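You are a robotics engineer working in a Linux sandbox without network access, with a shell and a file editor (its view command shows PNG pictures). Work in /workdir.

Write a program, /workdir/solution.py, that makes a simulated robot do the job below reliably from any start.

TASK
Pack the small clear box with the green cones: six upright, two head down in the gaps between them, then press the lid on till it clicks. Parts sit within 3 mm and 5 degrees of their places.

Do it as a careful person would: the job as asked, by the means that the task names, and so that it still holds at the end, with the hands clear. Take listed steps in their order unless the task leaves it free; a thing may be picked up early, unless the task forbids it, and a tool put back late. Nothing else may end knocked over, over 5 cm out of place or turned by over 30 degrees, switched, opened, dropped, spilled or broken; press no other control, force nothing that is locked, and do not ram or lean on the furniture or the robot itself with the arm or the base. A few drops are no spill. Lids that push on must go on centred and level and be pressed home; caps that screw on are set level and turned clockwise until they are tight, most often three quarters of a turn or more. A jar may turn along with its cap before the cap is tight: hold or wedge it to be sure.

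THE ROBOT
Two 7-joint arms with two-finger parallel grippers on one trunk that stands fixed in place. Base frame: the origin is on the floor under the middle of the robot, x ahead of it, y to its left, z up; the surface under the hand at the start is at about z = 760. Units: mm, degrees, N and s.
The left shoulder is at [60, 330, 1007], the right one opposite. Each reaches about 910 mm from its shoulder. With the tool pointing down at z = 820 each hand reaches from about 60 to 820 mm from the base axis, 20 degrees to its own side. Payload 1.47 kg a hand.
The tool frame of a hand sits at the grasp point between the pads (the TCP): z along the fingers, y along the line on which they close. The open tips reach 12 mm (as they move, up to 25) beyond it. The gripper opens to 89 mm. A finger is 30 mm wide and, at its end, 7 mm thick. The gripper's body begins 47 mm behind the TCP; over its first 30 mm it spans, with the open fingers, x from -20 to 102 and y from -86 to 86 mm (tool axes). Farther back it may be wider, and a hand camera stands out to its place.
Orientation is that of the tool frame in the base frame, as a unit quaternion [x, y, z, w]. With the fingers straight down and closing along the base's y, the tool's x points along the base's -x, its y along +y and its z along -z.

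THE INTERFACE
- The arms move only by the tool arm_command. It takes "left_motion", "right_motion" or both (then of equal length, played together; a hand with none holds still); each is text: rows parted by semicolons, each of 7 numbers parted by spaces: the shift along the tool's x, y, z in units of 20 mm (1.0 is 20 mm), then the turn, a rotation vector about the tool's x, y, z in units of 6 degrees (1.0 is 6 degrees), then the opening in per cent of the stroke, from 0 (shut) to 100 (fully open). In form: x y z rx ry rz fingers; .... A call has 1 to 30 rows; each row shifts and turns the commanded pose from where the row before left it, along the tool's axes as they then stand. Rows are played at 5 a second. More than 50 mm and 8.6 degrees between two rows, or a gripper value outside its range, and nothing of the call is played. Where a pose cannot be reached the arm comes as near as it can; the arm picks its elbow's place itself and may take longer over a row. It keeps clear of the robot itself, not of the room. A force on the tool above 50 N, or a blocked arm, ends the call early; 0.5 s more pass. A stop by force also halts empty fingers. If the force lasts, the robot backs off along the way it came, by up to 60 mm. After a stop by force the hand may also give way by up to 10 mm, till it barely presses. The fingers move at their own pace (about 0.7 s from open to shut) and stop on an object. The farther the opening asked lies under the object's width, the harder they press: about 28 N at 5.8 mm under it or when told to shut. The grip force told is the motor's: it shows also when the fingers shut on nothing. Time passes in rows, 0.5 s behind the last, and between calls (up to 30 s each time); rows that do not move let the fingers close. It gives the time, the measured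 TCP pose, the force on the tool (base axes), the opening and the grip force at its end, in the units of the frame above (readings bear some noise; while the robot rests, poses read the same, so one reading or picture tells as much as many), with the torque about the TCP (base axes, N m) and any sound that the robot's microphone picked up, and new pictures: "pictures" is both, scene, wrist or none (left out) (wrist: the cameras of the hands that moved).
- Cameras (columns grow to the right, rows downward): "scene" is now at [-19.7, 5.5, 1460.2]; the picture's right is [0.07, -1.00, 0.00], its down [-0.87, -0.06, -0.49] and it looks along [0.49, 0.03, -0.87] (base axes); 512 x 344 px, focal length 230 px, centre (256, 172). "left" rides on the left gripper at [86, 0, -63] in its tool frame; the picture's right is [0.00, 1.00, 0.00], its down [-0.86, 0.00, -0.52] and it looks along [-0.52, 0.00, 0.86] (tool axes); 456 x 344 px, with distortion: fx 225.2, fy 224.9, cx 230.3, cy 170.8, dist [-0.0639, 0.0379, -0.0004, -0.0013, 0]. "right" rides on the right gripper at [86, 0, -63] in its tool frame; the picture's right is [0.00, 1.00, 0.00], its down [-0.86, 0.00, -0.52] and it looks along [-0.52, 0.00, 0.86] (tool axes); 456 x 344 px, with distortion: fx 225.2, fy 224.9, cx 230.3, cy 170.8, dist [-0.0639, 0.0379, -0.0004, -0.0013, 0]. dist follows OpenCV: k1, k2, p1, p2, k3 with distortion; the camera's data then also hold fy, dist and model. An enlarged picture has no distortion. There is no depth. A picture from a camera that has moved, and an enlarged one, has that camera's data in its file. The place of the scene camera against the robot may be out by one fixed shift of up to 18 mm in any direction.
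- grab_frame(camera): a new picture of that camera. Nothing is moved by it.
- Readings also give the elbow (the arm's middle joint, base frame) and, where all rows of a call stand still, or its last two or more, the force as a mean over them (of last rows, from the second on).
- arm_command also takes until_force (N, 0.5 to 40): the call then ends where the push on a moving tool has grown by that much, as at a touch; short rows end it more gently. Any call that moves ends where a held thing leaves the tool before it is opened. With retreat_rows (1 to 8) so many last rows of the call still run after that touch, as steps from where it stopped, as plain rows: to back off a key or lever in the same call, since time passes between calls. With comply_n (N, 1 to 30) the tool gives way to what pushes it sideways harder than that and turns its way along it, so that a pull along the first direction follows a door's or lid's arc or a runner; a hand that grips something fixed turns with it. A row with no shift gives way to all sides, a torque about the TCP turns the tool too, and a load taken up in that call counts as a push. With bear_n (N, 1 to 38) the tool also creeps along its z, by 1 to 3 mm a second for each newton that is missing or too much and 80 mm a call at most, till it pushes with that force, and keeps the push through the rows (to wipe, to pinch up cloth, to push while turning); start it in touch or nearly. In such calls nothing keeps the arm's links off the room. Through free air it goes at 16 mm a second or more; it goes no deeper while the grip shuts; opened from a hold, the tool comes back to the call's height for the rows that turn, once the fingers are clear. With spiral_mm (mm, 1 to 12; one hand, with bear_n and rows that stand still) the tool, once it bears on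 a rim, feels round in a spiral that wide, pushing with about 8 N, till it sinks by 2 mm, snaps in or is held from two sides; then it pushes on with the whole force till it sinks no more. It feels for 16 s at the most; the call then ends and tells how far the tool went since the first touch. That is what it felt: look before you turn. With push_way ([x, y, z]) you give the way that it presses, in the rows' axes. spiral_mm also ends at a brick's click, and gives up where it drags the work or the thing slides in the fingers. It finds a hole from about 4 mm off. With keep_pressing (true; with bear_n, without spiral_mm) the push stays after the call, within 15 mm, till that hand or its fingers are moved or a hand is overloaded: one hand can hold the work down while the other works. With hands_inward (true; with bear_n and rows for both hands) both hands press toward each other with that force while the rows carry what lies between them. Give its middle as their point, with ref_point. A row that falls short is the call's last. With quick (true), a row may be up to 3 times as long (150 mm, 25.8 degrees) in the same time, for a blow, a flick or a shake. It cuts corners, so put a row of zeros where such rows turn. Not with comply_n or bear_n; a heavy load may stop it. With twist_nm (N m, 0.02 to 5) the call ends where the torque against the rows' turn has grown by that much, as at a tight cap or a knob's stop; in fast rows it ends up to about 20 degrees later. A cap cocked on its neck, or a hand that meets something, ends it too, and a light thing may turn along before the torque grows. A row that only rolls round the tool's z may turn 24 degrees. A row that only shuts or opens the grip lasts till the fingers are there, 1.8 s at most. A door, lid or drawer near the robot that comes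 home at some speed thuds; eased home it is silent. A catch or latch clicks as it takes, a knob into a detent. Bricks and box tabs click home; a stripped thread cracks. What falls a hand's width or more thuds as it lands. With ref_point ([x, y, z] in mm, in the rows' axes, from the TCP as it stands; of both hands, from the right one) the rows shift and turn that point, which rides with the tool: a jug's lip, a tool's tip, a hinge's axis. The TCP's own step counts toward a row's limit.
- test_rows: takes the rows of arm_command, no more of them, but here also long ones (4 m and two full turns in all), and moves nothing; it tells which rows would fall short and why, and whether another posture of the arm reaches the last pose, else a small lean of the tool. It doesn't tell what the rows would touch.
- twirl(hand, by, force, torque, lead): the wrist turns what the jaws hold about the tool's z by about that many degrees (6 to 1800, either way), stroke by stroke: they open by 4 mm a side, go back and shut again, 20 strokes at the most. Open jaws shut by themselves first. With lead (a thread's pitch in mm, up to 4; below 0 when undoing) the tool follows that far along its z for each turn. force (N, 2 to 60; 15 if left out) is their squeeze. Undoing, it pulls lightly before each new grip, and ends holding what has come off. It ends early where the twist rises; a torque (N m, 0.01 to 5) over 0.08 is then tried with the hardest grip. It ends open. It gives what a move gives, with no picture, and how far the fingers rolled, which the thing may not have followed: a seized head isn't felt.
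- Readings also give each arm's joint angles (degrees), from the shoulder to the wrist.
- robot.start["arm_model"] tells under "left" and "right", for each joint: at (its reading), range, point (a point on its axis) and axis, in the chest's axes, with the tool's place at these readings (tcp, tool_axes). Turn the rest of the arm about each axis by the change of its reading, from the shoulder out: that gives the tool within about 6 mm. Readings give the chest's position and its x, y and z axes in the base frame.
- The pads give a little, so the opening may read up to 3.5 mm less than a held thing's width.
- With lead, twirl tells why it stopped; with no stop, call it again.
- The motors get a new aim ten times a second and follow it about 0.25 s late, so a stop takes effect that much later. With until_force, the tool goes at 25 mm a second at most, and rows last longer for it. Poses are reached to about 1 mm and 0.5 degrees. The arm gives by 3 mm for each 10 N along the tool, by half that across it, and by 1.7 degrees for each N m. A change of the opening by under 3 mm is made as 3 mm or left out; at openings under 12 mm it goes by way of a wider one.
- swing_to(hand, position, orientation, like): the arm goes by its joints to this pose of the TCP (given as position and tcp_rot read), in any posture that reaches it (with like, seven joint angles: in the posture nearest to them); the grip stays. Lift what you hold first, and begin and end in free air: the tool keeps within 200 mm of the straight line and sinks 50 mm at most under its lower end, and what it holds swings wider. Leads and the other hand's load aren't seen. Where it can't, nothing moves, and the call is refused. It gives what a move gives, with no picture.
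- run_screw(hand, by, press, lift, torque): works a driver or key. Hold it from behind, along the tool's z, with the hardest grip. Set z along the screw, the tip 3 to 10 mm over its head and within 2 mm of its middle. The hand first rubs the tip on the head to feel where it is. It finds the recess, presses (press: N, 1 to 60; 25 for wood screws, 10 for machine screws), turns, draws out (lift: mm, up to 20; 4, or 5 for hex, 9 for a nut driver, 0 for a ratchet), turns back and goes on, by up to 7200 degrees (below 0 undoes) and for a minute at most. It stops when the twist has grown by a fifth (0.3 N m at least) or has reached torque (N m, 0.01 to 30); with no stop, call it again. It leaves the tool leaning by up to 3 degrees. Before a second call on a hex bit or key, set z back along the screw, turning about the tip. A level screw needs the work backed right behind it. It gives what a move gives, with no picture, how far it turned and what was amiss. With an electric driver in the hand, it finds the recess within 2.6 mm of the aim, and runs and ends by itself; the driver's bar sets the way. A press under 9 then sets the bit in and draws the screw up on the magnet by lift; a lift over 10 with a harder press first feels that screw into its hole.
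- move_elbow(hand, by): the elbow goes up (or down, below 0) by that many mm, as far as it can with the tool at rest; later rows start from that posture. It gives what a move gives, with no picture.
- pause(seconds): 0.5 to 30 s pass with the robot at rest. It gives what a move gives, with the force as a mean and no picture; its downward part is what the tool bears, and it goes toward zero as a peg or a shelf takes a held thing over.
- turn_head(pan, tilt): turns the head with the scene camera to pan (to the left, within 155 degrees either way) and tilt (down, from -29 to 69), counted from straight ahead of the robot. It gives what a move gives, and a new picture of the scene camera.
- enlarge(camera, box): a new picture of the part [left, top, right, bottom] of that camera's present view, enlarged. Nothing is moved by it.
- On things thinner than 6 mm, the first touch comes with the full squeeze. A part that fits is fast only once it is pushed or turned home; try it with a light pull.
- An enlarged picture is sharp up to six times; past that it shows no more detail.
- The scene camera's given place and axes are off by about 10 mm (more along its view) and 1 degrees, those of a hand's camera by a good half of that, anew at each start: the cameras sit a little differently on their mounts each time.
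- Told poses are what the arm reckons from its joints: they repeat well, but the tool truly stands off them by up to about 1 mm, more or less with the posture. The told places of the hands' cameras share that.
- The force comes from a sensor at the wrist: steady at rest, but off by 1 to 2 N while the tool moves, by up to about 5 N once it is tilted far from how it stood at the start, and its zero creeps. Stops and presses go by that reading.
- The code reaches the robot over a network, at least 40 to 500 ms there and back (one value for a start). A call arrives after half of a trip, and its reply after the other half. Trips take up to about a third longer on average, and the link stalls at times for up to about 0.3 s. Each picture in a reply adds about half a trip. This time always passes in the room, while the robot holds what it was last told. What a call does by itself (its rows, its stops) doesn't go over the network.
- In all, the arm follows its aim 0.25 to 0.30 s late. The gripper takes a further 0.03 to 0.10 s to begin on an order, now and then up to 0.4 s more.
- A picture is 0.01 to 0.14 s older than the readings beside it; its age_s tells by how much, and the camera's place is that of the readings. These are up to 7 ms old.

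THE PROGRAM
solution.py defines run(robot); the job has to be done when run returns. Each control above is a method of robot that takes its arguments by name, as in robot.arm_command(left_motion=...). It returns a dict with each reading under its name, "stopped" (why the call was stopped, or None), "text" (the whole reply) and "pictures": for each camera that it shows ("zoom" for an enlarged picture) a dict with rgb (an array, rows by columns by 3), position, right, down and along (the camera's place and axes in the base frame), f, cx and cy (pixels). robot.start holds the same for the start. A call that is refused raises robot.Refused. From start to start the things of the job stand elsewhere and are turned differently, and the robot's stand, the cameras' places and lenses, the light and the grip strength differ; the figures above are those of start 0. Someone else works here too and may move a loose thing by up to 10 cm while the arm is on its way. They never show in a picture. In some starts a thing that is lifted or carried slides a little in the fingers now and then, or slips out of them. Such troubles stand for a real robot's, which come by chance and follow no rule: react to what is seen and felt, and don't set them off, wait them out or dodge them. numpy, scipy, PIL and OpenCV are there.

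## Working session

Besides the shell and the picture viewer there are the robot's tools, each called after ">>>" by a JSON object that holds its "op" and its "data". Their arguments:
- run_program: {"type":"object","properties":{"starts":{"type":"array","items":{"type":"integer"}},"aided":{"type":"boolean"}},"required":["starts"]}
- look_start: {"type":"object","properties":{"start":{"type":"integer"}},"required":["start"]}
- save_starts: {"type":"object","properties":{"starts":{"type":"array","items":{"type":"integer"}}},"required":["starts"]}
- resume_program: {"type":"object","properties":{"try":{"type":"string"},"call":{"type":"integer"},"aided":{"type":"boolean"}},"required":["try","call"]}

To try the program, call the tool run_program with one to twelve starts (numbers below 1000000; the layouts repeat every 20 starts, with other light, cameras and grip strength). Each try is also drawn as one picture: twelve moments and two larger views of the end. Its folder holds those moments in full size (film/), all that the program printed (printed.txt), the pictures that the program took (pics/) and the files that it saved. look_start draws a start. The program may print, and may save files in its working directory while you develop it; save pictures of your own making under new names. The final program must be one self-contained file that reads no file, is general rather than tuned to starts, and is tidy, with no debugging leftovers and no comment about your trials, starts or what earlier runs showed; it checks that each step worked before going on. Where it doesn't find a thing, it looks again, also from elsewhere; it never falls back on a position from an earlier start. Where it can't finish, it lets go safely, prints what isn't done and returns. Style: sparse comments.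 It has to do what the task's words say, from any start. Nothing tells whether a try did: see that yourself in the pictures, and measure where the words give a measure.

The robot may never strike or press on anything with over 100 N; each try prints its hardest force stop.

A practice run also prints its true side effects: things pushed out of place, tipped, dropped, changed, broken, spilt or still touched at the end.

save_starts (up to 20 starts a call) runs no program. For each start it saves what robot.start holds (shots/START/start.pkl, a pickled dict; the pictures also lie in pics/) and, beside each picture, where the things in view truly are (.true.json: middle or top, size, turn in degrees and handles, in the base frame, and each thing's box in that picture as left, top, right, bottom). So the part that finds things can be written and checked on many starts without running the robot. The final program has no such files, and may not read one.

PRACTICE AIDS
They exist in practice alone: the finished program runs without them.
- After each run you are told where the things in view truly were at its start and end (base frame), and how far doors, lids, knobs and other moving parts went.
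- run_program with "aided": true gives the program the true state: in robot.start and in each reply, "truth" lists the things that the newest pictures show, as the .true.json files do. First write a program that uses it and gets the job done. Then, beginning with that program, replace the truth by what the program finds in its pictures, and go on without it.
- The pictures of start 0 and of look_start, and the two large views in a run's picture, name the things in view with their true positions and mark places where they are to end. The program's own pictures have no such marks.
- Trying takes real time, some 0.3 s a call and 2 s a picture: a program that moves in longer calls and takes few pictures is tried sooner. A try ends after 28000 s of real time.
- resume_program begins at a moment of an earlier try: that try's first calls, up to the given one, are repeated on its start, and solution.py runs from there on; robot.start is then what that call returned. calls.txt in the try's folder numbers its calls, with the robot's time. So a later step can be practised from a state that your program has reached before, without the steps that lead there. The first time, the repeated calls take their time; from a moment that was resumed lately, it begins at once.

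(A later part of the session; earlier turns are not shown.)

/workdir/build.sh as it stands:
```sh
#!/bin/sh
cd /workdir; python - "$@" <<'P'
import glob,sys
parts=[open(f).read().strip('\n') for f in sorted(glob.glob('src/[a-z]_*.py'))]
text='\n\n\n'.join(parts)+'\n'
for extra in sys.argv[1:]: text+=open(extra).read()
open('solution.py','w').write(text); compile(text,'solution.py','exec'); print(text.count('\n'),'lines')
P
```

```bash
cd /workdir && cat src/c_arm.py src/d_table.py
```

```text
UPRIGHT_POSTURE = [0.0, -47.0, 0.0, 141.0, 0.0, 88.0, -165.0]


def finger_reach(opening):
    """How far the finger tips stand beyond the TCP."""
    return np.interp(opening, [0, 18, 36, 53, 71, 89], [24.9, 25.3, 24.5, 22.3, 18.5, 12.3])


def hand_shape(narrow, wide):
    """Points on the hand while its opening stays in a range, and the sideways room that each one needs."""
    tip = max(finger_reach(narrow), finger_reach(wide))
    across = np.linspace(-15, 15, 11)
    inner, outer = narrow / 2, wide / 2

    def both(low, high, count):
        ys = np.linspace(low, high, count)
        return np.concatenate([ys, -ys])

    parts = [(grid(across, both(inner, outer + 7, 5), [tip]), 1.0),
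             (grid([-15, 15], both(inner, outer + 7, 5), tip - np.arange(3, 15, 3)), 1.0),
             (grid(across[::2], both(inner + 3, outer + 12, 3), tip - np.array([14, 22])), 3.0),
             (grid([-19, 0, 19], both(inner + 5, outer + 22, 3), tip - np.array([32, 45])), 6.0),
             (grid([-20, 0, 20], both(10, outer + 42, 5), [-40, -55]), 8.0),
             (grid([-38, 0, 38], np.linspace(-54, 54, 5), [-60, -90, -120]), 14.0),
             (grid([70, 86, 103], [-14, 0, 14], [-45, -63, -82]), 10.0),
             (np.vstack([ring(60, z, 8) for z in (-160, -210, -260, -300)]), 25.0)]
    return np.vstack([p for p, _ in parts]), np.concatenate([np.full(len(p), room) for p, room in parts])


def finger_shapes(opening):
    tip, inner = finger_reach(opening), opening / 2
    blade = grid([-15, 14.5], [inner, inner + 7.5], [tip, tip - 60])
    knuckle = np.vstack([grid([-15, 15], [inner + 3, inner + 12], [tip - 15]),
                         grid([-19, 19], [inner + 3, inner + 22], [tip - 50])])
    return [shape * [1, side, 1] for shape in (blade, knuckle) for side in (1, -1)]


class Arm:
    def __init__(self, robot, side):
        self.robot, self.side = robot, side
        start = robot.start
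        model = start['arm_model'][side]
        chest = Frame(start['chest position'], np.transpose(start['chest axes']))
        self.model_joints = np.array(model['at'], float)
        self.model_tool = chest * Frame(model['tcp'], np.transpose(model['tool_axes']))
        self.limits = np.array(model['range'], float)
        self.joint_points = chest.out(model['point'])
        self.joint_axes = np.array([unit(chest.axes @ axis) for axis in model['axis']])
        self.sign = 1 if side == 'left' else -1
        self.parking = np.array([300.0, 380.0 * self.sign, 1050.0, 20.0 * self.sign, 0.0, 0.0])
        self.aim = np.zeros(6)
        self.read(start)
        self.aim, self.parked_joints = self.pose.copy(), self.joints
        self.opening = STROKE
        self.load = None
        self.heard = ''
        self.eye = Eye(robot, side)
        self.mount = self.frame.inverse() * self.eye.whole.told
        self.viewpoints = None

    def read(self, reply):
        axes = Rotation.from_quat(reply[self.side + '_tcp_rot']).as_matrix()
        angles = Rotation.from_matrix(axes @ FLIP).as_euler('ZYX', degrees=True) * [1, -1, 1]
        angles[0] = self.aim[3] + wrap(angles[0] - self.aim[3])
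        self.pose = np.concatenate([reply[self.side + '_position'], angles])
        self.joints = np.array(reply[self.side + '_joint angles'], float)
        self.force = np.array(reply[self.side + '_contact_force'], float)
        self.width = reply[self.side + '_gripper_width']
        self.squeeze = reply[self.side + '_grip_force']

    @property
    def frame(self):
        return Frame.of_hand(self.pose)

    def look(self, points):
        """A picture of the points, with the fingers masked; its hand is the tool frame at that moment."""
        view = self.eye.look(points, self.frame * self.mount)
        view.hand = view.told * self.mount.inverse()
        return view.without([view.hand.out(shape) for shape in finger_shapes(self.width)])

    def yaws(self, yaw, period=360.0):
        """The yaws equal to the given one, up to the period, that the wrist may be able to take."""
        return self.sign * np.arange((self.sign * yaw + 70) % period - 70, 345, period)

    def forward(self, joints):
        count = len(joints)
        axes, shift = np.tile(np.eye(3), (count, 1, 1)), np.zeros((count, 3))
        points, ways = [], []
        for k, (point, way) in enumerate(zip(self.joint_points, self.joint_axes)):
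            points.append(axes @ point + shift)
            ways.append(axes @ way)
            turn = Rotation.from_rotvec(np.outer(joints[:, k] - self.model_joints[k], way), degrees=True)
            axes = axes @ turn.as_matrix()
            shift = points[-1] - axes @ point
        tcp = axes @ self.model_tool.origin + shift
        jacobian = np.stack([np.hstack([np.cross(w, tcp - p) / 250, w]) for p, w in zip(points, ways)], -1)
        return tcp, axes @ self.model_tool.axes, jacobian

    def strain(self, poses):
        """How awkward each pose is for the arm: 0 at ease, infinite out of reach."""
        poses = np.atleast_2d(poses)
        joints = np.tile(self.parked_joints, (len(poses), 1))
        for share in np.minimum(np.arange(1, 37) / 26, 1):
            goal = self.parking + share * (poses - self.parking)
            tcp, axes, jacobian = self.forward(joints)
            turn = Rotation.from_matrix(attitude(goal) @ axes.transpose(0, 2, 1)).as_rotvec()
            miss = np.hstack([(goal[:, :3] - tcp) / 250, turn])
            pull = np.radians(self.parked_joints - joints) * [0.1, 0.03, 0.1, 0, 0.03, 0, 0]
            across = jacobian.transpose(0, 2, 1)
            rest = miss[..., None] - jacobian @ pull[..., None]
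            change = pull + (across @ np.linalg.solve(jacobian @ across + 0.002 * np.eye(6), rest))[..., 0]
            joints = np.clip(joints + np.clip(np.degrees(change), -20, 20), *self.limits.T)
        spare = np.minimum(joints - self.limits[:, 0], self.limits[:, 1] - joints)
        cost = np.sum((np.maximum(30 - spare, 0) / [12, 12, 12, 25, 12, 12, 12]) ** 2, 1)
        cost += (np.maximum(60 - joints[:, 3], 0) / 12) ** 2 + (np.maximum(20 - joints[:, 5], 0) / 30) ** 2
        return np.where((np.linalg.norm(miss, axis=1) < 0.008) & (joints[:, 3] > 32), cost, np.inf)

    def rows(self, way):
        rows, last = [], self.aim
        for pose in way:
            axes = attitude(last)
            turn = Rotation.from_matrix(axes.T @ attitude(pose)).as_rotvec(degrees=True)
            rows.append([*((pose[:3] - last[:3]) @ axes / 20), *(turn / 6), 100 * self.opening / STROKE])
            last = pose
        return {self.side + '_motion': '; '.join(' '.join(f'{x:.5f}' for x in row) for row in rows)}

    def subdivide(self, path, step, turn):
        way, last = [], self.aim
        for pose in path:
            change = pose - last
            count = int(np.ceil(max(np.linalg.norm(change[:3]) / step, np.linalg.norm(change[3:]) / turn, 0.1)))
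            way += [last + change * (k + 1) / count for k in range(count)]
            last = pose
        return way

    def reaches(self, *paths):
        poses = [path[k] for path in paths for k in np.unique(np.linspace(0, len(path) - 1, 5).round().astype(int))]
        try:
            return 'fall short' not in self.robot.test_rows(**self.rows(self.subdivide(poses, 500, 100)))['text']
        except self.robot.Refused:
            return False

    def move(self, path, step=45.0, touch=None, rest=0, bearing=False):
        """Moves through the poses; returns True where it was ended by a touch of the given force."""
        way = self.subdivide(path, step, 8.0)
        way += [way[-1]] * rest
        options = {'until_force': touch} if touch else {}
        while way:
            part, way = way[:30], way[30:]
            reply = self.robot.arm_command(**self.rows(part), **options)
            first, self.aim = self.aim, part[-1].copy()
            self.read(reply)
            self.heard += ' ' + str(reply.get('heard') or '')
            why = reply['stopped'] or ''
            if 'as much as was asked' in why:
                line = np.vstack([np.linspace(a, b, 40) for a, b in zip([first] + part, part)])
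                self.aim = line[np.argmin(np.linalg.norm(line - self.pose, axis=1))]
                return True
            if why or 'out of reach' in reply['text']:
                self.aim = self.pose.copy()
                if 'left the tool' not in why:
                    raise Trouble(f'the {self.side} arm did not get through: {why or "out of reach"}')
                if self.load is not None:
                    raise Slipped('the held thing left the fingers')
                way = self.subdivide(part[np.argmin(np.linalg.norm(part - self.pose, axis=1)):], step, 8.0) + way
        if not bearing:
            far = np.linalg.norm(self.pose[:3] - self.aim[:3]) > 3
            self.aim += (self.pose - self.aim) * (1.0 if far else 0.2)
        return False

    def unwind(self):
        """Takes the parking pose with the elbow over the shoulder, from where the arm reaches best."""
        turn = Rotation.from_matrix(attitude(self.parking)).as_quat()
        self.aim = self.parking.copy()
        try:
            self.read(self.robot.swing_to(hand=self.side, position=self.parking[:3].tolist(),
                                          orientation=turn.tolist(), like=UPRIGHT_POSTURE))
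        except self.robot.Refused:
            pass
        self.aim, self.parked_joints = self.pose.copy(), self.joints

    def set_opening(self, opening):
        self.opening = min(opening, STROKE)
        self.move([self.aim], rest=1, bearing=True)

    def lower(self, goal, touch=3.0, last=12.0):
        """Goes straight down, taking the arm's play out on the way; returns True on a touch."""
        if self.aim[2] - goal[2] > last + 4:
            if self.move([raised(goal, last)], step=5, touch=touch):
                return True
            goal = goal + 0.7 * (self.aim - self.pose) * [1, 1, 1, 0, 0, 0]
        return self.move([goal], step=2, touch=touch)


class Table:
    """What is known to stand on the table, and how much room that leaves the hands."""

    def __init__(self):
        self.box = None     # level frame on the table under the box: x along it, y towards the leaflet
        self.lid = None     # origin in the middle of its open side
        self.loose = []     # cones that are not in their places
        self.packed = {}    # place in the box -> cone
        self.leaflet_gap = LEAFLET_GAP

    def cones(self):
        return self.loose + list(self.packed.values())

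    def over_box(self, point, margin=0.0):
        return bool(np.all(np.abs(self.box.into(point)[:2]) < np.add(BOX_HALF, margin)))

    def move_box(self, box):
        self.packed = {place: box * (self.box.inverse() * cone) for place, cone in self.packed.items()}
        self.box = box

    def remove(self, cone):
        self.loose = [other for other in self.loose if other is not cone]
        self.packed = {place: other for place, other in self.packed.items() if other is not cone}

    def fixtures(self):
        """The shapes of the leaflet and of the jig with its box, which may hide or mimic loose things."""
        foot, top = self.leaflet_gap, self.leaflet_gap + LEAFLET_HEIGHT / LEAFLET_RISE
        leaflet = [np.vstack([grid([u, u + 110], [foot], [0]), grid([u, u + 110], [top], [LEAFLET_HEIGHT])])
                   for u in range(-220, 220, 110)]
        jig = np.vstack([rounded(JIG_HALF, 1, 0), rounded(JIG_HALF, 1, JIG_TOP), rounded(BOX_HALF, 5, 52)])
        return [self.box.out(shape) for shape in leaflet + [jig]]

    def in_range(self, point):
        u, v, _ = self.box.into(point)
        return abs(u) < 340 and -330 < v < self.leaflet_gap + (0 if abs(u) < 220 else 90)

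    def heights(self, points, room, skip):
        """How high the things reach that lie within each point's room."""
        local = self.box.into(points)
        top = np.clip((local[:, 1] + room - self.leaflet_gap) * LEAFLET_RISE, 0, LEAFLET_HEIGHT)
        beyond_wall = np.max(np.abs(local[:, :2]) - BOX_HALF, 1)
        at_jig = np.max(np.abs(local[:, :2]) - JIG_HALF, 1) < room + 1
        at_box = np.where(beyond_wall > room, JIG_TOP, np.where(beyond_wall > -room - 2.5, RIM, FLOOR))
        top = self.box.origin[2] + np.maximum(top, at_jig * at_box)
        if self.lid is not None and self.lid is not skip:
            at_lid = np.max(np.abs(self.lid.into(points)[:, :2]) - LID_HALF, 1) < room + 2
            top[at_lid] = np.maximum(top[at_lid], self.lid.origin[2] + LID_HEIGHT)
        for cone in self.cones():
            if cone is skip:
                continue
            doubt = 0.0 if self.over_box(cone.origin) else 3.0
            near = np.flatnonzero(np.linalg.norm((points - cone_middle(cone))[:, :2], axis=1) < room + 35)
            for station in np.linspace(0, CONE_LENGTH, 11):
                centre, radius = cone.out([0, 0, station]), cone_radius(station)
                off = np.linalg.norm((points[near] - centre)[:, :2], axis=1) - room[near] - doubt
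                bulge = np.sqrt(np.maximum(radius ** 2 - np.maximum(off, 0) ** 2, 0) * max(1 - cone.z[2] ** 2, 0))
                top[near] = np.maximum(top[near], np.where(off < radius, centre[2] + bulge, 0))
        return top

    def headroom(self, poses, shape, skip=None, wider=0.0, floor=0.0):
        """For each pose, by how much the hand clears the things and the given height over the table."""
        poses = np.atleast_2d(poses)
        points, room = shape
        world = points @ attitude(poses).transpose(0, 2, 1) + poses[:, None, :3]
        top = self.heights(world.reshape(-1, 3), np.tile(room + wider, len(poses)), skip)
        return (world[..., 2] - np.maximum(top, self.box.origin[2] + floor).reshape(len(poses), -1)).min(1)

    def aloft(self, poses, shape):
        """The poses, raised as far as needed to travel over everything."""
        poses = np.array(poses, float, ndmin=2)
        poses[:, 2] += np.maximum(7 - self.headroom(poses, shape, wider=10.0, floor=CONE_LENGTH + 3), 0)
        return poses

    def route(self, start, goal, shape):
        change = goal - start
        count = int(max(np.linalg.norm(change[:3]) / 20, np.linalg.norm(change[3:]) / 7.5)) + 2
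        way = self.aloft(np.linspace(start, goal, count), shape)
        crest = np.argmax(way[:, 2] - np.linspace(start[2], goal[2], count))
        way[:crest + 1, 2] = np.maximum(way[:crest + 1, 2], np.linspace(way[0, 2], way[crest, 2], crest + 1))
        way[crest:, 2] = np.maximum(way[crest:, 2], np.linspace(way[crest, 2], way[-1, 2], count - crest))
        return list(way) + [goal]

    def free_spots(self):
        """Places on the cloth in front of the box with nothing near, best first."""
        spots = self.box.out(grid(np.arange(-80, 130, 15), np.arange(-130, -70, 15), [0]))
        others = [cone_middle(cone) for cone in self.cones()] + [self.box.origin]
        others += [] if self.lid is None else list(self.lid.out(LID_SHELL))
        room = np.linalg.norm((spots[:, None] - np.array(others))[..., :2], axis=2).min(1)
        aside = np.linalg.norm(self.box.into(spots) - [0, -95, 0], axis=1)
        return spots[np.argsort(0.1 * aside - np.minimum(room, 70))]


def with_load(shape, points):
    return np.vstack([shape[0], points]), np.concatenate([shape[1], np.zeros(len(points))])


def lean_in_hand(held):
    """The angle from the fingers' direction to a held thing's z, in the sense of the hand's tilt."""
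    return np.degrees(np.arctan2(-held.z[0], held.z[2]))


class Grasp:
    """One way to take a thing: the arm, its pose, the openings, and how the thing then sits in the hand."""

    def __init__(self, arm, pick, thing, width, slack, cost):
        self.arm, self.pick, self.width, self.opening, self.cost = arm, pick, width, width + slack, cost
        self.held = Frame.of_hand(pick).inverse() * thing
        self.put = None

    def follow(self, thing, turn):
        """Moves the pick along with a thing that was seen a little beside where it was thought to be."""
        self.pick = pose_at(thing.origin, self.held.origin, self.pick[3] + turn, self.pick[4])


class Goal:
    """Where a cone is to go, in the box's frame, its axis' angle from straight down, and how far it may fall."""

    def __init__(self, table, spot, lean, fall):
        self.table, self.spot, self.lean, self.fall = table, np.array(spot, float), lean, fall
        self.station = CONE_LENGTH * (1 - round(lean / 90) / 2)

    def tilt_for(self, held):
        return min((wrap(side * self.lean - lean_in_hand(held)) for side in (1, -1)), key=abs)

    def pose_for(self, held, yaw):
        return pose_at(self.table.box.out(self.spot), held.out([0, 0, self.station]), yaw, self.tilt_for(held))


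def cone_grasps(table, arm, cone, goal):
    """Ways to take the cone that leave the hand room and let it be turned as the goal asks."""
    by_tip = goal.lean > 135
    options = []
    if stands(cone) and by_tip:
        for tilt in (0, 10, -10, 18, -18, 27, -27):
            x = np.clip(0.6 * tilt, -8, 8)
            station = 30.5 + (15 - abs(x)) * np.sin(np.radians(abs(tilt)))
            options += [(yaw, tilt, station, [x], (tilt / 14) ** 2) for yaw in arm.yaws(table.box.yaw, 15)]
    else:
        yaws = arm.yaws(table.box.yaw, 30) if abs(cone.z[2]) > 0.97 else arm.yaws(azimuth(cone.z), 180)
        for yaw in yaws:
            for tilt in range(-60, 61, 5):
                along = cone.z @ attitude([0, 0, 0, yaw, tilt, 0])[:, 2]
                if abs(along) > 0.4:
                    station = 6.0 if along > 0 else 25.0
                    options.append((yaw, tilt, station, sorted(np.arange(-10, 11.0), key=abs), (tilt / 40) ** 2))
    grasps = []
    for yaw, tilt, station, xs, cost in options:
        width = 2 * cone_radius(station if station > 20 else 0)
        slack = 5.0 if table.over_box(cone_middle(cone)) else 13.0
        picks = np.array([pose_at(cone.out([0, 0, station]), [x, 0, finger_reach(width)], yaw, tilt) for x in xs])
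        if abs(goal.tilt_for(Frame.of_hand(picks[0]).inverse() * cone)) > 62:
            continue
        shape = hand_shape(width, width + slack)
        clear = np.flatnonzero(table.headroom(picks, shape, skip=cone) > 1.5)
        if len(clear):
            pick = picks[clear[0]]
            tight = table.headroom(pick, shape, skip=cone, wider=4.0)[0] < 1
            grasps.append(Grasp(arm, pick, cone, width, slack, cost + 2.0 * tight))
    return grasps


def cone_puts(table, yaws, held, width, goal, skip=None):
    """Poses in which the held cone can be let go at the goal, and their costs."""
    poses = np.array([goal.pose_for(held, yaw) for yaw in yaws])
    shape = hand_shape(width, width + 5)
    fall = np.maximum(0.5 - table.headroom(poses, shape, skip), 0)
    safe_fall = np.maximum(0.5 - table.headroom(poses, shape, skip, wider=1.2), 0)
    poses[:, 2] += np.where(safe_fall <= goal.fall, safe_fall, fall)
    cost = 0.15 * safe_fall + 2.0 * (safe_fall > goal.fall) + (poses[:, 4] / 40) ** 2
    cost += (wrap(poses[:, 3] - table.box.yaw, 90) / 40) ** 2
    return poses[fall <= goal.fall], cost[fall <= goal.fall]


def effort(arm, poses, rise):
    """The arm's strain at the poses and at the given height over them."""
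    return np.maximum(*np.split(arm.strain(np.vstack([poses, raised(poses, rise)])), 2))


def turning(a, b):
    return (np.abs(a[..., 3] - b[..., 3]) + np.abs(a[..., 4] - b[..., 4])) / 120


def cone_plans(table, arm, cone, goal):
    grasps = cone_grasps(table, arm, cone, goal)
    if not grasps:
        return []
    strains = effort(arm, np.array([grasp.pick for grasp in grasps]), 45)
    puts, plans = {}, []
    for grasp, strain in zip(grasps, strains):
        if not np.isfinite(strain):
            continue
        kind = tuple(np.round([*cone_middle(grasp.held) / 2, lean_in_hand(grasp.held) / 3]))
        if kind not in puts:
            poses, cost = cone_puts(table, arm.yaws(table.box.yaw, 15), grasp.held, grasp.width, goal, skip=cone)
            puts[kind] = poses, cost + effort(arm, poses, 50) if len(poses) else cost
        poses, cost = puts[kind]
        if np.isfinite(cost).any():
            cost = cost + turning(poses, grasp.pick)
            grasp.put = poses[np.argmin(cost)]
            grasp.cost += strain + cost.min()
            plans.append(grasp)
    return plans


def lid_pose(held, seat, yaw):
    """The hand pose, near the given yaw, that sets the held lid level and square on the seat."""
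    tilt = wrap(180 - lean_in_hand(held))
    length = attitude([0, 0, 0, yaw, tilt, 0]) @ held.axes[:, 0]
    return pose_at(seat.origin, held.origin, yaw + wrap(seat.yaw - azimuth(length), 180), tilt)


def lid_plans(table, arm, seat):
    lid, plans = table.lid, []
    for turn, width, slack, cost in ((0, 53.0, 20.0, 0.0), (90, 76.0, 12.8, 4.0)):
        shape = hand_shape(width - 6, width + slack)
        for yaw in arm.yaws(lid.yaw + turn, 180):
            for tilt in (0, 12, -12, 20, -20, 28, -28, 36, -36, 44, -44):
                x = np.clip(0.5 * tilt, -7, 7)
                height = 5.5 + (15 - abs(x)) * np.sin(np.radians(abs(tilt)))
                pick = pose_at(lid.out([0, 0, height]), [x, 0, finger_reach(width - 4)], yaw, tilt)
                for spin in (0, 180, -180):
                    grasp = Grasp(arm, pick, lid, width, slack, cost + (tilt / 16) ** 2)
                    grasp.put = lid_pose(grasp.held, seat, yaw + spin)
                    room = table.headroom([pick, grasp.put], hand_shape(width, width + 12), skip=lid)[1]
                    if room > -8 and table.headroom(pick, shape, skip=lid)[0] > 1.5:
                        plans.append(grasp)
    if plans:
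        picks, puts = (np.array([getattr(plan, name) for plan in plans]) for name in ('pick', 'put'))
        for plan, cost in zip(plans, effort(arm, picks, 50) + effort(arm, puts, 50) + turning(picks, puts)):
            plan.cost += cost
    return [plan for plan in plans if np.isfinite(plan.cost)]




def viewpoints(table, arm):
    """Poses from which the hand camera sees the box, the angle of each view from the vertical, and the strain."""
    poses, slants = [], []
    for yaw in arm.yaws(table.box.yaw, 30):
        for tilt in (-35, -25, -15, -5, 5, 15, 30):
            for lean, distance in ((25, 140), (25, 200), (12, 165)):
                sight = np.array([-np.sin(np.radians(lean)), 0, np.cos(np.radians(lean))])
                poses.append(pose_at(table.box.out(UP * RIM), arm.mount.origin + distance * sight, yaw, tilt))
                slants.append(abs(lean + tilt))
    poses, slants = np.array(poses), np.array(slants)
    strain = arm.strain(poses)
    good = (table.headroom(poses, hand_shape(0, STROKE), wider=12.0, floor=58.0) > 5) & (strain < 4)
    return poses[good], slants[good], strain[good]
```

```bash
cd /workdir && cat src/e_job.py dev/spy.py
```

```text
class Job:
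    def __init__(self, robot):
        self.robot = robot
        self.arms = [Arm(robot, 'left'), Arm(robot, 'right')]
        self.eye = Eye(robot, 'scene')
        self.head = self.eye.whole.told
        self.table = Table()
        self.active = None
        self.tried = []
        self.lid_on = self.lid_shut = False

    # Moving about

    def shape(self, arm):
        shape = hand_shape(min(arm.width, arm.opening), max(arm.width, arm.opening))
        return shape if arm.load is None else with_load(shape, arm.load.out(arm.load_shell))

    def route(self, arm, goal):
        return self.table.route(arm.aim, goal, self.shape(arm))

    def travel(self, arm, goal):
        arm.move(self.route(arm, goal), step=45 if arm.load is None else 30, rest=1)

    def park(self):
        if self.active is not None:
            self.travel(self.active, self.active.parking)
            self.active.unwind()
            self.active = None

    def use(self, arm):
        if arm is not self.active:
            self.park()
            self.active = arm
        if arm.viewpoints is None:
            self.calibrate(arm)

    def choose(self, plans_for, rise):
        """The easiest plan that an arm really can follow; the arm at work is preferred."""
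        arms = sorted(self.arms, key=lambda arm: (arm is not self.active, arm.viewpoints is None))
        plans = plans_for(arms[0])
        if min([self.price(plan) for plan in plans], default=np.inf) > 8:
            plans = plans + plans_for(arms[1])
        for arm, plan in [(plan.arm, plan) for plan in sorted(plans, key=self.price)[:25]]:
            self.use(arm)
            shape = hand_shape(plan.width, plan.opening)
            plan.hover, above = self.table.aloft([raised(plan.pick, rise), raised(plan.put, 50)], shape)
            there, across = self.table.route(arm.aim, plan.hover, shape), self.table.route(plan.hover, above, shape)
            if arm.reaches(there, [plan.pick], across, [plan.put]):
                return plan
        return None

    def price(self, plan):
        again = sum(side == plan.arm.side and np.linalg.norm(plan.pick - pick) < 30 for side, pick in self.tried)
        return plan.cost + turning(plan.pick, plan.arm.aim) + 4 * (plan.arm is not self.active) + 2 * again

    # Looking

    def turn_head(self, pan, tilt):
        self.head = told_camera(self.robot.turn_head(pan=pan, tilt=tilt)['pictures']['scene'])

    def find_box(self):
        for pan, tilt in ((None, None), (0, 55), (-25, 50), (25, 50), (0, 68), (0, 40)):
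            if pan is not None:
                self.turn_head(pan, tilt)
            whole = View(self.robot.grab_frame(camera='scene')['pictures']['scene'])
            for spot in jig_spots(whole):
                view = self.eye.look(spot + grid([-100, 100], [-100, 100], [0, RIM]), self.head)
                box, agreement, self.scene_rim = find_rim(view, Frame.level(spot, 0), 40, range(0, 180, 5))
                if agreement > 0.65 and in_jig(view, box):
                    self.table.box = Frame.level(box.origin, wrap(box.yaw + 80, 180) - 80)
                    self.measure_leaflet(30.0)
                    return
        raise Trouble('the box was not found')

    def measure_leaflet(self, margin):
        box = self.table.box
        view = self.eye.look(box.out(grid([-130, 130], [40, 180], [0])), self.head)
        self.table.leaflet_gap = leaflet_gap(view, box) - margin

    def calibrate(self, arm):
        """Finds how the hand camera sits on its mount, and where the box is, from several views of the rim."""
        table = self.table
        poses, slants, strain = viewpoints(table, arm)
        cost = strain + turning(poses, arm.aim) + 3.0 * (np.abs(arm.sign * poses[:, 3] - 90) > 125)
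        outlines, places = [], []
        for _ in range(14):
            if len(outlines) == 6 or not np.isfinite(cost).any():
                break
            apart = [np.linalg.norm((poses - place) / [60, 60, 40, 70, 25, 1], axis=1) for place in places]
            best = np.argmin(cost - (1.5 * np.min(apart, 0) if places else poses[:, 2] / 30 - slants / 20))
            cost[best] = np.inf
            pose = poses[best].copy()
            if not arm.reaches(self.route(arm, pose)):
                continue
            self.travel(arm, pose)
            radius = 16 if outlines else 44
            view = arm.look(table.box.out(grid([-40 - radius, 40 + radius], [-28 - radius, 28 + radius], [RIM])))
            _, agreement, outline = find_rim(view, table.box, radius, (-6, -3, 0, 3, 6))
            if agreement > 0.7:
                outlines.append(outline)
                places.append(pose)
                level = Frame.level([*table.box.origin[:2], TABLE], table.box.yaw)
                box, arm.eye.error, agreements = calibrate(outlines, level, [20, 20, 0.7, 5], [6, 0.6])
                poses[:, :3] += box.origin - table.box.origin
                table.move_box(box)
        if len(outlines) < 4 or np.median(agreements) < 0.5:
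            raise Trouble(f'the {arm.side} camera did not see the box well enough')
        arm.viewpoints = viewpoints(table, arm)

    def note(self, view):
        """Takes over the loose things that a view of the table shows, and forgets those missing from it."""
        table = self.table
        view = view.without(table.fixtures(), 2.0)
        level = table.box.origin[2]
        cones = [cone for cone, _ in find_cones(view, level) if table.in_range(cone_middle(cone))]
        table.loose = cones + [old for old in table.loose if view.shows(old.out(CONE_SHELL)).mean() < 0.9 and all(
            np.linalg.norm(cone_middle(old) - cone_middle(new)) > 14 for new in cones)]
        if not self.lid_on:
            lids = [(good, lid) for lid, good in find_lids(view, level) if table.in_range(lid.origin) and good > 0.6]
            if lids:
                table.lid = max(lids, key=lambda item: item[0])[1]
            elif table.lid is not None and view.shows(table.lid.out(LID_SHELL)).mean() > 0.9:
                table.lid = None

    def survey(self):
        """Looks over the table with the hands out of the way."""
        self.park()
        table = self.table
        table.loose = [cone for cone in table.loose if table.over_box(cone_middle(cone), 20)]
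        for us in ([-330, -60], [-135, 135], [60, 330]):
            for vs in ([-310, -80], [-150, 100]):
                self.note(self.eye.look(table.box.out(grid(us, vs, [0, CONE_LENGTH])), self.head))

    def locate_box(self, view):
        box, agreement = fit([rim_outline(view)], sliding(self.table.box), [2, 2, 0.5, 2], 3.5)
        if agreement > 0.55:
            self.table.move_box(box)
        return agreement > 0.55

    def look_into_box(self, arm):
        """A view of the box from as straight above as the arm manages with ease."""
        poses, slants, strain = arm.viewpoints
        cost = strain + 2 * turning(poses, arm.aim) + (slants / 12) ** 2 + (poses[:, 2] - TABLE) / 80
        for pose in poses[np.argsort(cost)[:12]]:
            if arm.reaches(self.route(arm, pose)):
                self.travel(arm, pose)
                return arm.look(self.table.box.out(grid([-56, 56], [-44, 44], [JIG_TOP, 56])))
        raise Trouble('no view into the box is in reach')

    def inspect(self, arm):
        """Measures where the packed cones stand, and gives up the places of those that are not there."""
        table = self.table
        view = self.look_into_box(arm)
        if not self.locate_box(view):
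            raise Trouble('the rim of the box was not seen')
        green = view.green()
        for place, cone in list(table.packed.items()):
            others = [other.out(CONE_SHELL) for other in table.packed.values() if other is not cone]
            if stands(cone):
                outlines = cone_outlines(view.without(others, 1.0))
            else:
                outlines = [Outline(view, BRIGHT, CONE_SHELL[CONE_SHELL[:, 2] < 2])]
            cone, agreement = fit(outlines, sliding(cone), [1, 1, 0.2, 1], 2.5)
            painted = view.paint(cone.out(CONE_SHELL))
            cover = np.sum(green * painted) / painted.sum()
            self.report('packed', place, table.box.into(cone_middle(cone)), agreement, cover)
            table.packed[place] = cone
        known = view.without([cone.out(CONE_SHELL) for cone in table.cones()], 2.0).usable
        stray = green * known * view.paint(table.fixtures()[-1])
        self.report('stray', stray.sum() / view.scale(table.box.origin) ** 2)

    def report(self, *args):
        pass

    def check_load(self, arm, view, outlines, pivot, doubt):
        """Measures how the held thing sits in the fingers; returns whether it was seen."""
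        expected = view.hand * arm.load
        seen, agreement = fit(outlines(view), floating(expected, pivot, view.hand), doubt, 3.0)
        self.report('load', view.hand.inverse() * seen, agreement)
        if agreement > 0.55:
            arm.load = view.hand.inverse() * seen
        return agreement > 0.55

    def check_cone(self, arm, view):
        return self.check_load(arm, view, cone_outlines, UP * CONE_LENGTH / 2, [0.8, 0.4, 0.5, 1.0, 1.5, 1.0])

    def check_lid(self, arm, view):
        return self.check_load(arm, view, lid_outlines, UP * 10, [1.5, 0.6, 1.0, 1.0, 2.0, 1.5])

    def look_at_load(self, arm, *more):
        points = (arm.frame * arm.load).out(arm.load_shell)
        return arm.look(np.vstack([points + shift for shift in grid([-7, 7], [-7, 7], [-7, 7])] + list(more)))

    # Handling

    def grip(self, grasp, thing, shell, opening):
        arm = grasp.arm
        self.tried.append((arm.side, grasp.pick))
        if arm.lower(grasp.pick):
            if arm.pose[2] > grasp.pick[2] + 2.5:
                raise Trouble('the fingers met something on their way down')
            arm.move([raised(arm.aim, 1.2)])
        arm.set_opening(opening)
        arm.load, arm.load_shell = arm.frame.inverse() * thing, shell

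    def let_go(self, arm, opening):
        thing, arm.load = arm.frame * arm.load, None
        arm.set_opening(opening)
        arm.move([raised(arm.aim, 45)], step=12)
        return thing

    def take_cone(self, cone, goal):
        """Lifts the cone; gives None where it cannot be reached or a close look has changed the plan."""
        table = self.table
        grasp = self.choose(lambda arm: cone_plans(table, arm, cone, goal), 30)
        if grasp is None:
            raise Trouble('no way to take a cone')
        arm, arm.opening = grasp.arm, grasp.opening
        self.travel(arm, grasp.hover)
        if not table.over_box(cone_middle(cone), 20):
            self.note(arm.look(cone_middle(cone) + grid([-55, 55], [-55, 55], [-20, 20])))
            near = [other for other in table.loose if np.linalg.norm(cone_middle(other) - cone_middle(cone)) < 30]
            if not near:
                raise Trouble('a cone is no longer where it was')
            seen = min(near, key=lambda other: np.linalg.norm(cone_middle(other) - cone_middle(cone)))
            if seen is cone:
                self.tried.append((arm.side, grasp.pick))
                raise Trouble('a cone could not be seen from close by')
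            if angle_between(seen.z, cone.z) > 8 or np.linalg.norm(seen.origin - cone.origin) > 8:
                return None
            grasp.follow(seen, 0 if stands(seen) else wrap(azimuth(seen.z) - azimuth(cone.z)))
            cone = seen
            if table.headroom(grasp.pick, hand_shape(grasp.width, grasp.opening), skip=cone)[0] < 0.5:
                self.tried.append((arm.side, grasp.pick))
                return None
            arm.move([raised(grasp.pick, arm.aim[2] - grasp.pick[2])])
        self.grip(grasp, cone, CONE_SHELL, 0.0)
        table.remove(cone)
        if abs(arm.width - grasp.width) > 3.5:
            arm.load = None
            raise Trouble('the fingers did not close on the cone')
        arm.load = arm.load.moved([0, -arm.load.out(UP * (30 if grasp.width < 16 else 0))[1], 0])
        arm.move([raised(arm.aim, grasp.hover[2] - arm.aim[2])], step=15, rest=1)
        self.check_cone(arm, self.look_at_load(arm))
        return grasp

    def put_pose(self, arm, goal, yaw):
        poses, _ = cone_puts(self.table, [yaw], arm.load, arm.width, goal)
        if not len(poses):
            poses, cost = cone_puts(self.table, arm.yaws(self.table.box.yaw, 15), arm.load, arm.width, goal)
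            cost = cost + effort(arm, poses, 50) + turning(poses, arm.aim) if len(poses) else cost
            if not np.isfinite(cost).any():
                raise Trouble('the hand has no room to set the cone down')
            poses = poses[[np.argmin(cost)]]
        return poses[0]

    def put_cone(self, arm, goal, yaw):
        table = self.table
        for _ in range(3):
            put = self.put_pose(arm, goal, yaw)
            self.travel(arm, table.aloft(put, self.shape(arm))[0])
            view = self.look_at_load(arm, table.box.out(RIM_LINE), table.box.out(RIM_LINE * 1.15))
            self.check_cone(arm, view)
            self.locate_box(view.without([(view.hand * arm.load).out(CONE_SHELL)]))
            put = self.put_pose(arm, goal, put[3])
            arm.move([raised(put, arm.aim[2] - put[2])], step=8)
            falls = put[2] > goal.pose_for(arm.load, put[3])[2] + 2
            touched = arm.lower(put if falls else raised(put, -1.2))
            self.report('put', touched, arm.pose - put, arm.frame * arm.load)
            if not touched or arm.pose[2] < put[2] + 2.5:
                return self.let_go(arm, arm.width + 5.5)
            arm.move([raised(arm.aim, 20)], step=10)
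        raise Trouble('the cone met something on its way down')

    def pack(self, place):
        table, upright = self.table, place in SLOTS
        goal = Goal(table, [*place, FLOOR], 180, 2.5) if upright else Goal(table, [*place, FLOOR], 0, 24)
        cones = [cone for cone in table.loose if stands(cone) == upright]
        if not cones:
            raise Trouble('no cone was found for the next place')
        grasp = self.take_cone(min(cones, key=lambda cone: np.linalg.norm(cone.origin - table.box.origin)), goal)
        if grasp is None:
            return
        self.put_cone(grasp.arm, goal, grasp.put[3])
        foot = table.box.out([*place, FLOOR])
        table.packed[place] = standing_cone(foot) if upright else Frame.along(foot + UP * CONE_LENGTH, -UP)
        self.inspect(grasp.arm)

    def seat(self):
        return self.table.box.moved(UP * LID_RESTING)

    def take_lid(self):
        table, lid = self.table, self.table.lid
        if lid is None:
            raise Trouble('the lid was not found')
        grasp = self.choose(lambda arm: lid_plans(table, arm, self.seat()), 45)
        if grasp is None:
            raise Trouble('no way to take the lid')
        arm, arm.opening = grasp.arm, grasp.opening
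        self.travel(arm, grasp.hover)
        self.note(arm.look(lid.origin + grid([-70, 70], [-70, 70], [0, LID_HEIGHT])))
        seen = table.lid
        if seen is None or seen is lid:
            self.tried.append((arm.side, grasp.pick))
            raise Trouble('the lid is no longer where it was')
        turn = wrap(seen.yaw - lid.yaw, 180)
        if abs(turn) > 8 or np.linalg.norm(seen.origin - lid.origin) > 8:
            return None
        grasp.follow(seen, turn)
        arm.move([raised(grasp.pick, arm.aim[2] - grasp.pick[2])])
        self.grip(grasp, seen, LID_SHELL, grasp.width - 7)
        table.lid = None
        arm.move([raised(arm.aim, 45)], step=15, rest=1)
        if not self.check_lid(arm, self.look_at_load(arm)):
            raise Trouble('the lid did not come along')
        return grasp

    def put_lid(self):
        table = self.table
        grasp = self.take_lid()
        if grasp is None:
            return
        arm = grasp.arm
        for _ in range(3):
            put = lid_pose(arm.load, self.seat(), grasp.put[3])
            aside = table.aloft(raised(put, 60) + [*heading(put[3]) * 40, 0, 0, 0], self.shape(arm))[0]
            if arm.reaches(self.route(arm, aside)):
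                self.travel(arm, aside)
                view = self.look_at_load(arm, table.box.out(RIM_LINE * 1.15))
                self.check_lid(arm, view)
                self.locate_box(view.without([(view.hand * arm.load).out(LID_SHELL)]))
                put = lid_pose(arm.load, self.seat(), put[3])
            self.travel(arm, table.aloft(put, self.shape(arm))[0])
            self.check_lid(arm, self.look_at_load(arm))
            put = lid_pose(arm.load, self.seat(), put[3])
            arm.move([raised(put, arm.aim[2] - put[2])], step=8)
            touched = arm.lower(raised(put, -2), last=9)
            self.report('lidput', touched, arm.pose - put, arm.frame * arm.load)
            if arm.pose[2] < put[2] + 2.5:
                self.let_go(arm, grasp.width + 12)
                table.lid, self.lid_on = self.seat(), True
                return
            arm.move([raised(arm.aim, 20)], step=10)
        raise Trouble('the lid would not go on')

    def measure_lid(self, arm):
        view = self.look_into_box(arm)
        place = floating(self.table.lid, UP * 10, self.table.box)
        lid, agreement = fit(lid_outlines(view), place, [2, 2, 2, 3, 3, 3], 3.0)
        self.report('lid', self.table.box.inverse() * lid, agreement)
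        return lid

    def press_lid(self):
        table, arm = self.table, self.active
        self.measure_lid(arm)
        top = self.seat().out(UP * LID_HEIGHT)
        poses = np.array([pose_at(top, [15 * np.sign(tilt), 0, finger_reach(0)], yaw, tilt)
                          for yaw in arm.yaws(table.box.yaw, 30) for tilt in (0, 12, -12, 20, -20, 30, -30)])
        poses = poses[table.headroom(poses, hand_shape(0, 0)) > -1]
        cost = effort(arm, poses, 20) + (poses[:, 4] / 8) ** 2 + turning(poses, arm.aim)
        press = next((pose for pose in poses[np.argsort(cost)[:20]]
                      if arm.reaches(self.route(arm, raised(pose, 20)), [raised(pose, -15)])), None)
        if press is None:
            raise Trouble('the lid cannot be reached for pressing')
        arm.opening, arm.heard = 0.0, ''
        self.travel(arm, raised(press, 20))
        touched = arm.lower(raised(press, -6), last=12)
        first, idle = arm.pose.copy(), arm.force[2] - 3
        for _ in range(14):
            arm.move([arm.aim + [*(0.6 * (first - arm.pose)[:2]), -2.5, 0, 0, 0]], rest=1, bearing=True)
            self.report('press', arm.pose - press, arm.force, arm.heard)
            if 'snap' in arm.heard or arm.force[2] - idle > 40:
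                break
        arm.move([raised(press, 30)], step=12)
        self.measure_lid(arm)
        if 'snap' not in arm.heard:
            raise Trouble('the lid did not click')
        self.lid_shut = True

    # The course of the job

    def prepare(self):
        for arm in self.arms:
            arm.move([arm.parking])
            arm.unwind()
        self.find_box()
        self.use(self.arms[0])
        _, self.eye.error, _ = calibrate([self.scene_rim], self.table.box, [0.3, 0.3, 0.3, 0.2], [15, 1])
        self.park()
        self.measure_leaflet(3.0)
        self.survey()

    def step(self):
        place = next((place for place in SLOTS + GAPS if place not in self.table.packed), None)
        if place is not None:
            self.pack(place)
        elif not self.lid_on:
            self.put_lid()
        else:
            self.press_lid()

    def recover(self):
        arm = self.active
        if arm is not None:
            arm.load = None
            arm.set_opening(arm.width + 6)
            arm.move([raised(arm.aim, 30)], step=15)
            if not self.lid_on:
                self.inspect(arm)
        self.survey()

    def run(self):
        self.prepare()
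        for _ in range(30):
            try:
                self.step()
            except Trouble as trouble:
                print('Trouble:', trouble)
                self.troubles = getattr(self, 'troubles', 0) + 1
                if self.troubles > 5:
                    break
                self.recover()
            if self.lid_shut:
                break
        self.park()


def run(robot):
    Job(robot).run()


import pickle as _pk, sys as _sys, time as _time
np.set_printoptions(precision=1,suppress=True,linewidth=220)
class _Spy:
    def __init__(s,robot): s._r=robot; s.start=robot.start; s.Refused=robot.Refused; s.log=[]; s.truth=robot.start.get('truth'); s.t=0; s.job=None; s.n=0
    def __getattr__(s,name):
        f=getattr(s._r,name)
        def g(**kw):
            s.n+=1; r=f(**kw); s.t=r.get('time_s',s.t)
            if r.get('stopped') and 'as much as' not in r['stopped']: print(f'   [{s.n} {s.t:.0f}s] STOP',r['stopped'][:90])
            if r.get('heard'): print(f'   [{s.n} {s.t:.0f}s] HEARD',r['heard'])
            for cam,p in (r.get('pictures') or {}).items():
                fr=_sys._getframe(1); names=[]
                while fr: names.append(fr.f_code.co_name); fr=fr.f_back
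                names=[n for n in names if n not in('look','look_at_load','look_into_box','g')]
                s.truth=r.get('truth'); j=s.job; a=j.active; T=j.table; fz=lambda f:None if f is None else (f.origin,f.axes)
                eye=j.eye if kw.get('camera','scene')=='scene' else a.eye
                s.log.append(dict(n=s.n,label=names[0],cam=kw.get('camera'),pic=p,truth=s.truth,err=eye.error.copy(),box=fz(T.box),lid=fz(T.lid),gap=T.leaflet_gap,
                    packed={k:fz(v) for k,v in T.packed.items()},loose=[fz(c) for c in T.loose],
                    pose=None if a is None else a.pose.copy(),width=None if a is None else a.width,mount=None if a is None else fz(a.mount),load=None if a is None else fz(a.load)))
            return r
        return g
def _report(j,kind,*a):
    s=j.robot; tr=s.truth or []; pre=f'[{s.n} {s.t:.0f}s] {kind}'; T=j.table; arm=j.active
    def near(p,name):
        c=[t for t in tr if name in t['name']]
        return min(c,key=lambda t:np.linalg.norm(t['centre']-p)) if c else None
    if kind=='load':
        cone=arm.load_shell is CONE_SHELL; m=[0,0,20 if cone else 10.5]; p=arm.frame.out(a[0].out(m)); t=near(p,'green' if cone else 'lid')
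        print(pre,'w%.1f'%arm.width,'moved',a[0].out(m)-arm.load.out(m),'lean %.1f'%wrap(lean_in_hand(a[0])-lean_in_hand(arm.load)),'ag %.2f'%a[1],'' if t is None else f"truth-est {arm.frame.axes.T@(t['centre']-p)} tilt {t['tilt']} est {angle_between(arm.frame.axes@a[0].z,UP):.0f}")
    elif kind=='packed':
        nom=np.array(a[0])*23/PITCH; last=list(T.packed)[-1]==a[0]
        if last or a[2]<.6 or a[3]<.8 or np.linalg.norm(a[1][:2]-nom)>2: print(pre,np.array(a[0]),'off nominal',a[1][:2]-nom,'ag %.2f cover %.2f'%a[2:4])
    elif kind=='stray':
        if a[0]>3: print(pre,'%.0f'%a[0])
    elif kind in('put','lidput'): print(pre,a[0],a[1],'pose',arm.side,arm.pose[3:5])
    elif kind=='lid': print(pre,a[0].origin,'tilt %.1f yaw %.1f ag %.2f'%(angle_between(a[0].z,UP),wrap(a[0].yaw,180),a[1]))
    elif kind=='press':
        if 'snap' in a[2] or a[1][2]>30: print(pre,a[0][:3],a[1])
    else: print(pre,*a)
Job.report=_report
def run(robot):
    spy=_Spy(robot); job=spy.job=Job(spy); t=_time.time()
    try: job.run()
    finally:
        print('errors',job.eye.error,[a.eye.error for a in job.arms],'gap',job.table.leaflet_gap,'real %.0fs'%(_time.time()-t)); _pk.dump(spy.log,open('log.pkl','wb'))
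```

```bash
cd /workdir && sed -i 's/self.grip(grasp, seen, LID_SHELL, grasp.width - 7)/self.grip(grasp, seen, LID_SHELL, grasp.width - 10)/' src/e_job.py && ./build.sh dev/spy.py && cat runs/013_start0/printed.txt | tail -60
```

```text
1405 lines
[81 123s] load w10.4 moved [-0.4 -0.2 -0. ] lean 0.1 ag 0.97 truth-est [1.3 0.7 0.1] tilt 1 est 1
[83 126s] load w10.4 moved [-0.2  0.   0. ] lean 0.3 ag 0.72 truth-est [1.4 0.6 0.1] tilt 1 est 1
[86 132s] put True [ 0.2 -0.5  0.7  0.1 -0.3  0. ] pose left [ 7.5 -0.5]
[91 137s] packed [ 0.  11.2] off nominal [-1.1 -1.9] ag 0.25 cover 0.87
[91 137s] packed [22.3 11.2] off nominal [-0.2 -1.7] ag 0.53 cover 0.88
[100 151s] load w10.8 moved [-0.4 -0.3  0.1] lean 0.2 ag 0.91 truth-est [ 0.8  0.3 -0.1] tilt 1 est 1
[102 154s] load w10.8 moved [-0.2 -0.   0. ] lean 0.2 ag 0.42 truth-est [0.8 0.4 0. ] tilt 1 est 0
[105 160s] put True [ 0.3 -0.2  1.  -0.2 -0.1 -0.2] pose left [ 7.3 -0.2]
[110 165s] packed [ 0.  11.2] off nominal [-0.9 -2.1] ag 0.36 cover 0.87
[110 165s] packed [22.3 11.2] off nominal [-0.2 -1.7] ag 0.53 cover 0.88
[110 165s] packed [-22.3 -11.2] off nominal [ 0.6 -0.1] ag 0.68 cover 0.89
[119 179s] load w10.8 moved [-0.3  0.3 -0.1] lean 0.0 ag 0.99 truth-est [ 0.6  0.5 -0.3] tilt 1 est 0
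[121 182s] load w10.8 moved [-0.2  0.  -0.1] lean 0.2 ag 0.33 truth-est [0.6 0.2 0.3] tilt 1 est 1
[124 188s] put True [-0.  -0.2  0.9 -0.1  0.1  0.1] pose left [ 7.3 -0.1]
[129 193s] packed [ 0.  11.2] off nominal [-0.9 -1.8] ag 0.31 cover 0.86
[129 193s] packed [22.3 11.2] off nominal [-0.2 -1.7] ag 0.55 cover 0.87
[129 193s] packed [-22.3 -11.2] off nominal [-0.2 -0.3] ag 0.42 cover 0.87
[129 193s] packed [  0.  -11.2] off nominal [0.5 0. ] ag 0.56 cover 0.87
[138 207s] load w10.4 moved [-0.3 -0.  -0. ] lean 0.4 ag 0.79 truth-est [ 1.4 -0.3  0. ] tilt 1 est 1
[140 211s] load w10.4 moved [ 0.  -0.1  0. ] lean 0.2 ag 0.83 truth-est [ 0.7 -0.  -0.9] tilt 1 est 1
[143 217s] put True [ 0.4 -0.3  0.7 -0.2  0.1 -0.1] pose left [  7.2 -10.5]
[148 222s] packed [ 0.  11.2] off nominal [-0.9 -1.8] ag 0.30 cover 0.86
[148 222s] packed [22.3 11.2] off nominal [-0.3 -1.7] ag 0.52 cover 0.88
[148 222s] packed [-22.3 -11.2] off nominal [-0.2 -0.3] ag 0.38 cover 0.87
[148 222s] packed [  0.  -11.2] off nominal [1.1 0.1] ag 0.40 cover 0.86
[148 222s] packed [ 22.3 -11.2] off nominal [ 0. -0.] ag 0.54 cover 0.91
[157 237s] load w20.8 moved [-1.1 -0.1 -0.1] lean -0.2 ag 0.96 truth-est [ 0.5  0.4 -0.5] tilt 99 est 99
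[159 241s] load w20.8 moved [-0.  0. -0.] lean 0.0 ag 0.01 truth-est [ 1.4 -0.2 -0.1] tilt 179 est 180
[162 246s] put False [-0.2 -0.1  0.4 -0.  -0.1  0.2] pose left [97.4 45.9]
[167 252s] packed [ 0.  11.2] off nominal [-0.5 -1.2] ag 0.47 cover 0.90
[167 252s] packed [22.3 11.2] off nominal [-0.3 -1.4] ag 0.56 cover 0.88
[167 252s] packed [-22.3 -11.2] off nominal [-0.2 -0.5] ag 0.56 cover 0.93
[167 252s] packed [  0.  -11.2] off nominal [1.2 0.4] ag 0.46 cover 0.88
[167 252s] packed [-11.2   0. ] off nominal [ 0.1 -1.1] ag 0.97 cover 0.98
[176 266s] load w20.8 moved [-0.6  0.5  0.2] lean -0.0 ag 0.97 truth-est [ 0.5 -0.  -0.7] tilt 99 est 99
[178 270s] load w20.8 moved [0.1 0.  0.1] lean 0.1 ag 0.03 truth-est [ 0.4 -0.3  0. ] tilt 178 est 179
[181 275s] put False [ 0.2 -0.3  0.6 -0.3 -0.   0.1] pose left [97.1 46. ]
[186 281s] packed [ 0.  11.2] off nominal [-0.5 -1.2] ag 0.57 cover 0.91
[186 281s] packed [  0.  -11.2] off nominal [1.2 0.5] ag 0.45 cover 0.93
[186 281s] packed [11.2  0. ] off nominal [ 0.8 -0.4] ag 0.97 cover 0.98
   [194 296s] STOP stopped in row 4 (left hand): the held thing left the tool; the commanded pose is now the 
Trouble: the held thing left the fingers
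[199 302s] packed [ 0.  11.2] off nominal [-0.4 -1.2] ag 0.56 cover 0.91
[199 302s] packed [-22.3 -11.2] off nominal [-0.1 -0.4] ag 0.55 cover 0.93
[199 302s] packed [  0.  -11.2] off nominal [1.2 0.5] ag 0.43 cover 0.92
[199 302s] packed [11.2  0. ] off nominal [ 0.9 -0.4] ag 0.99 cover 0.98
   [215 330s] STOP stopped in row 2 (left hand): the held thing left the tool; the commanded pose is now the 
   [217 332s] STOP stopped in row 1 (left hand): the held thing left the tool; the commanded pose is now the 
Trouble: the held thing left the fingers
[222 338s] packed [22.3 11.2] off nominal [ 0.4 -0.7] ag 0.56 cover 0.91
[222 338s] packed [11.2  0. ] off nominal [ 0.7 -0.4] ag 1.00 cover 0.98
[240 369s] load w47.6 moved [0.3 1.5 0.3] lean 0.1 ag 0.77 truth-est [ 0.2 -2.7 -0.4] tilt 0 est 0
[243 373s] load w47.6 moved [ 0.1  0.1 -0.1] lean 0.1 ag 0.75 truth-est [ 0.  -2.7 -0.8] tilt 0 est 0
[245 376s] load w52.4 moved [ 0.1 -2.3 -0.4] lean -0.2 ag 0.96 truth-est [ 0.1 -0.6 -0.5] tilt 0 est 0
[248 380s] lidput True [ 0.1 -0.5 -0.6 -0.1 -0.3  0.3] pose left [97.2 -0.2]
[253 386s] lid [ 1.2  0.2 33.8] tilt 0.1 yaw 0.0 ag 0.85
   [262 398s] HEARD snap
[262 398s] press [ 1.  -0.3 -2.9] [-5.9  7.1 24.1]
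[266 402s] lid [ 0.7  0.4 32.8] tilt 0.3 yaw 0.0 ag 0.93
errors [-3.8 25.5  7.5  1.3  0.6  0.3] [array([-0.1,  3.9,  1.2,  0.7,  0.7,  0.1]), array([0., 0., 0., 0., 0., 0.])] gap 67.0 real 472s
```

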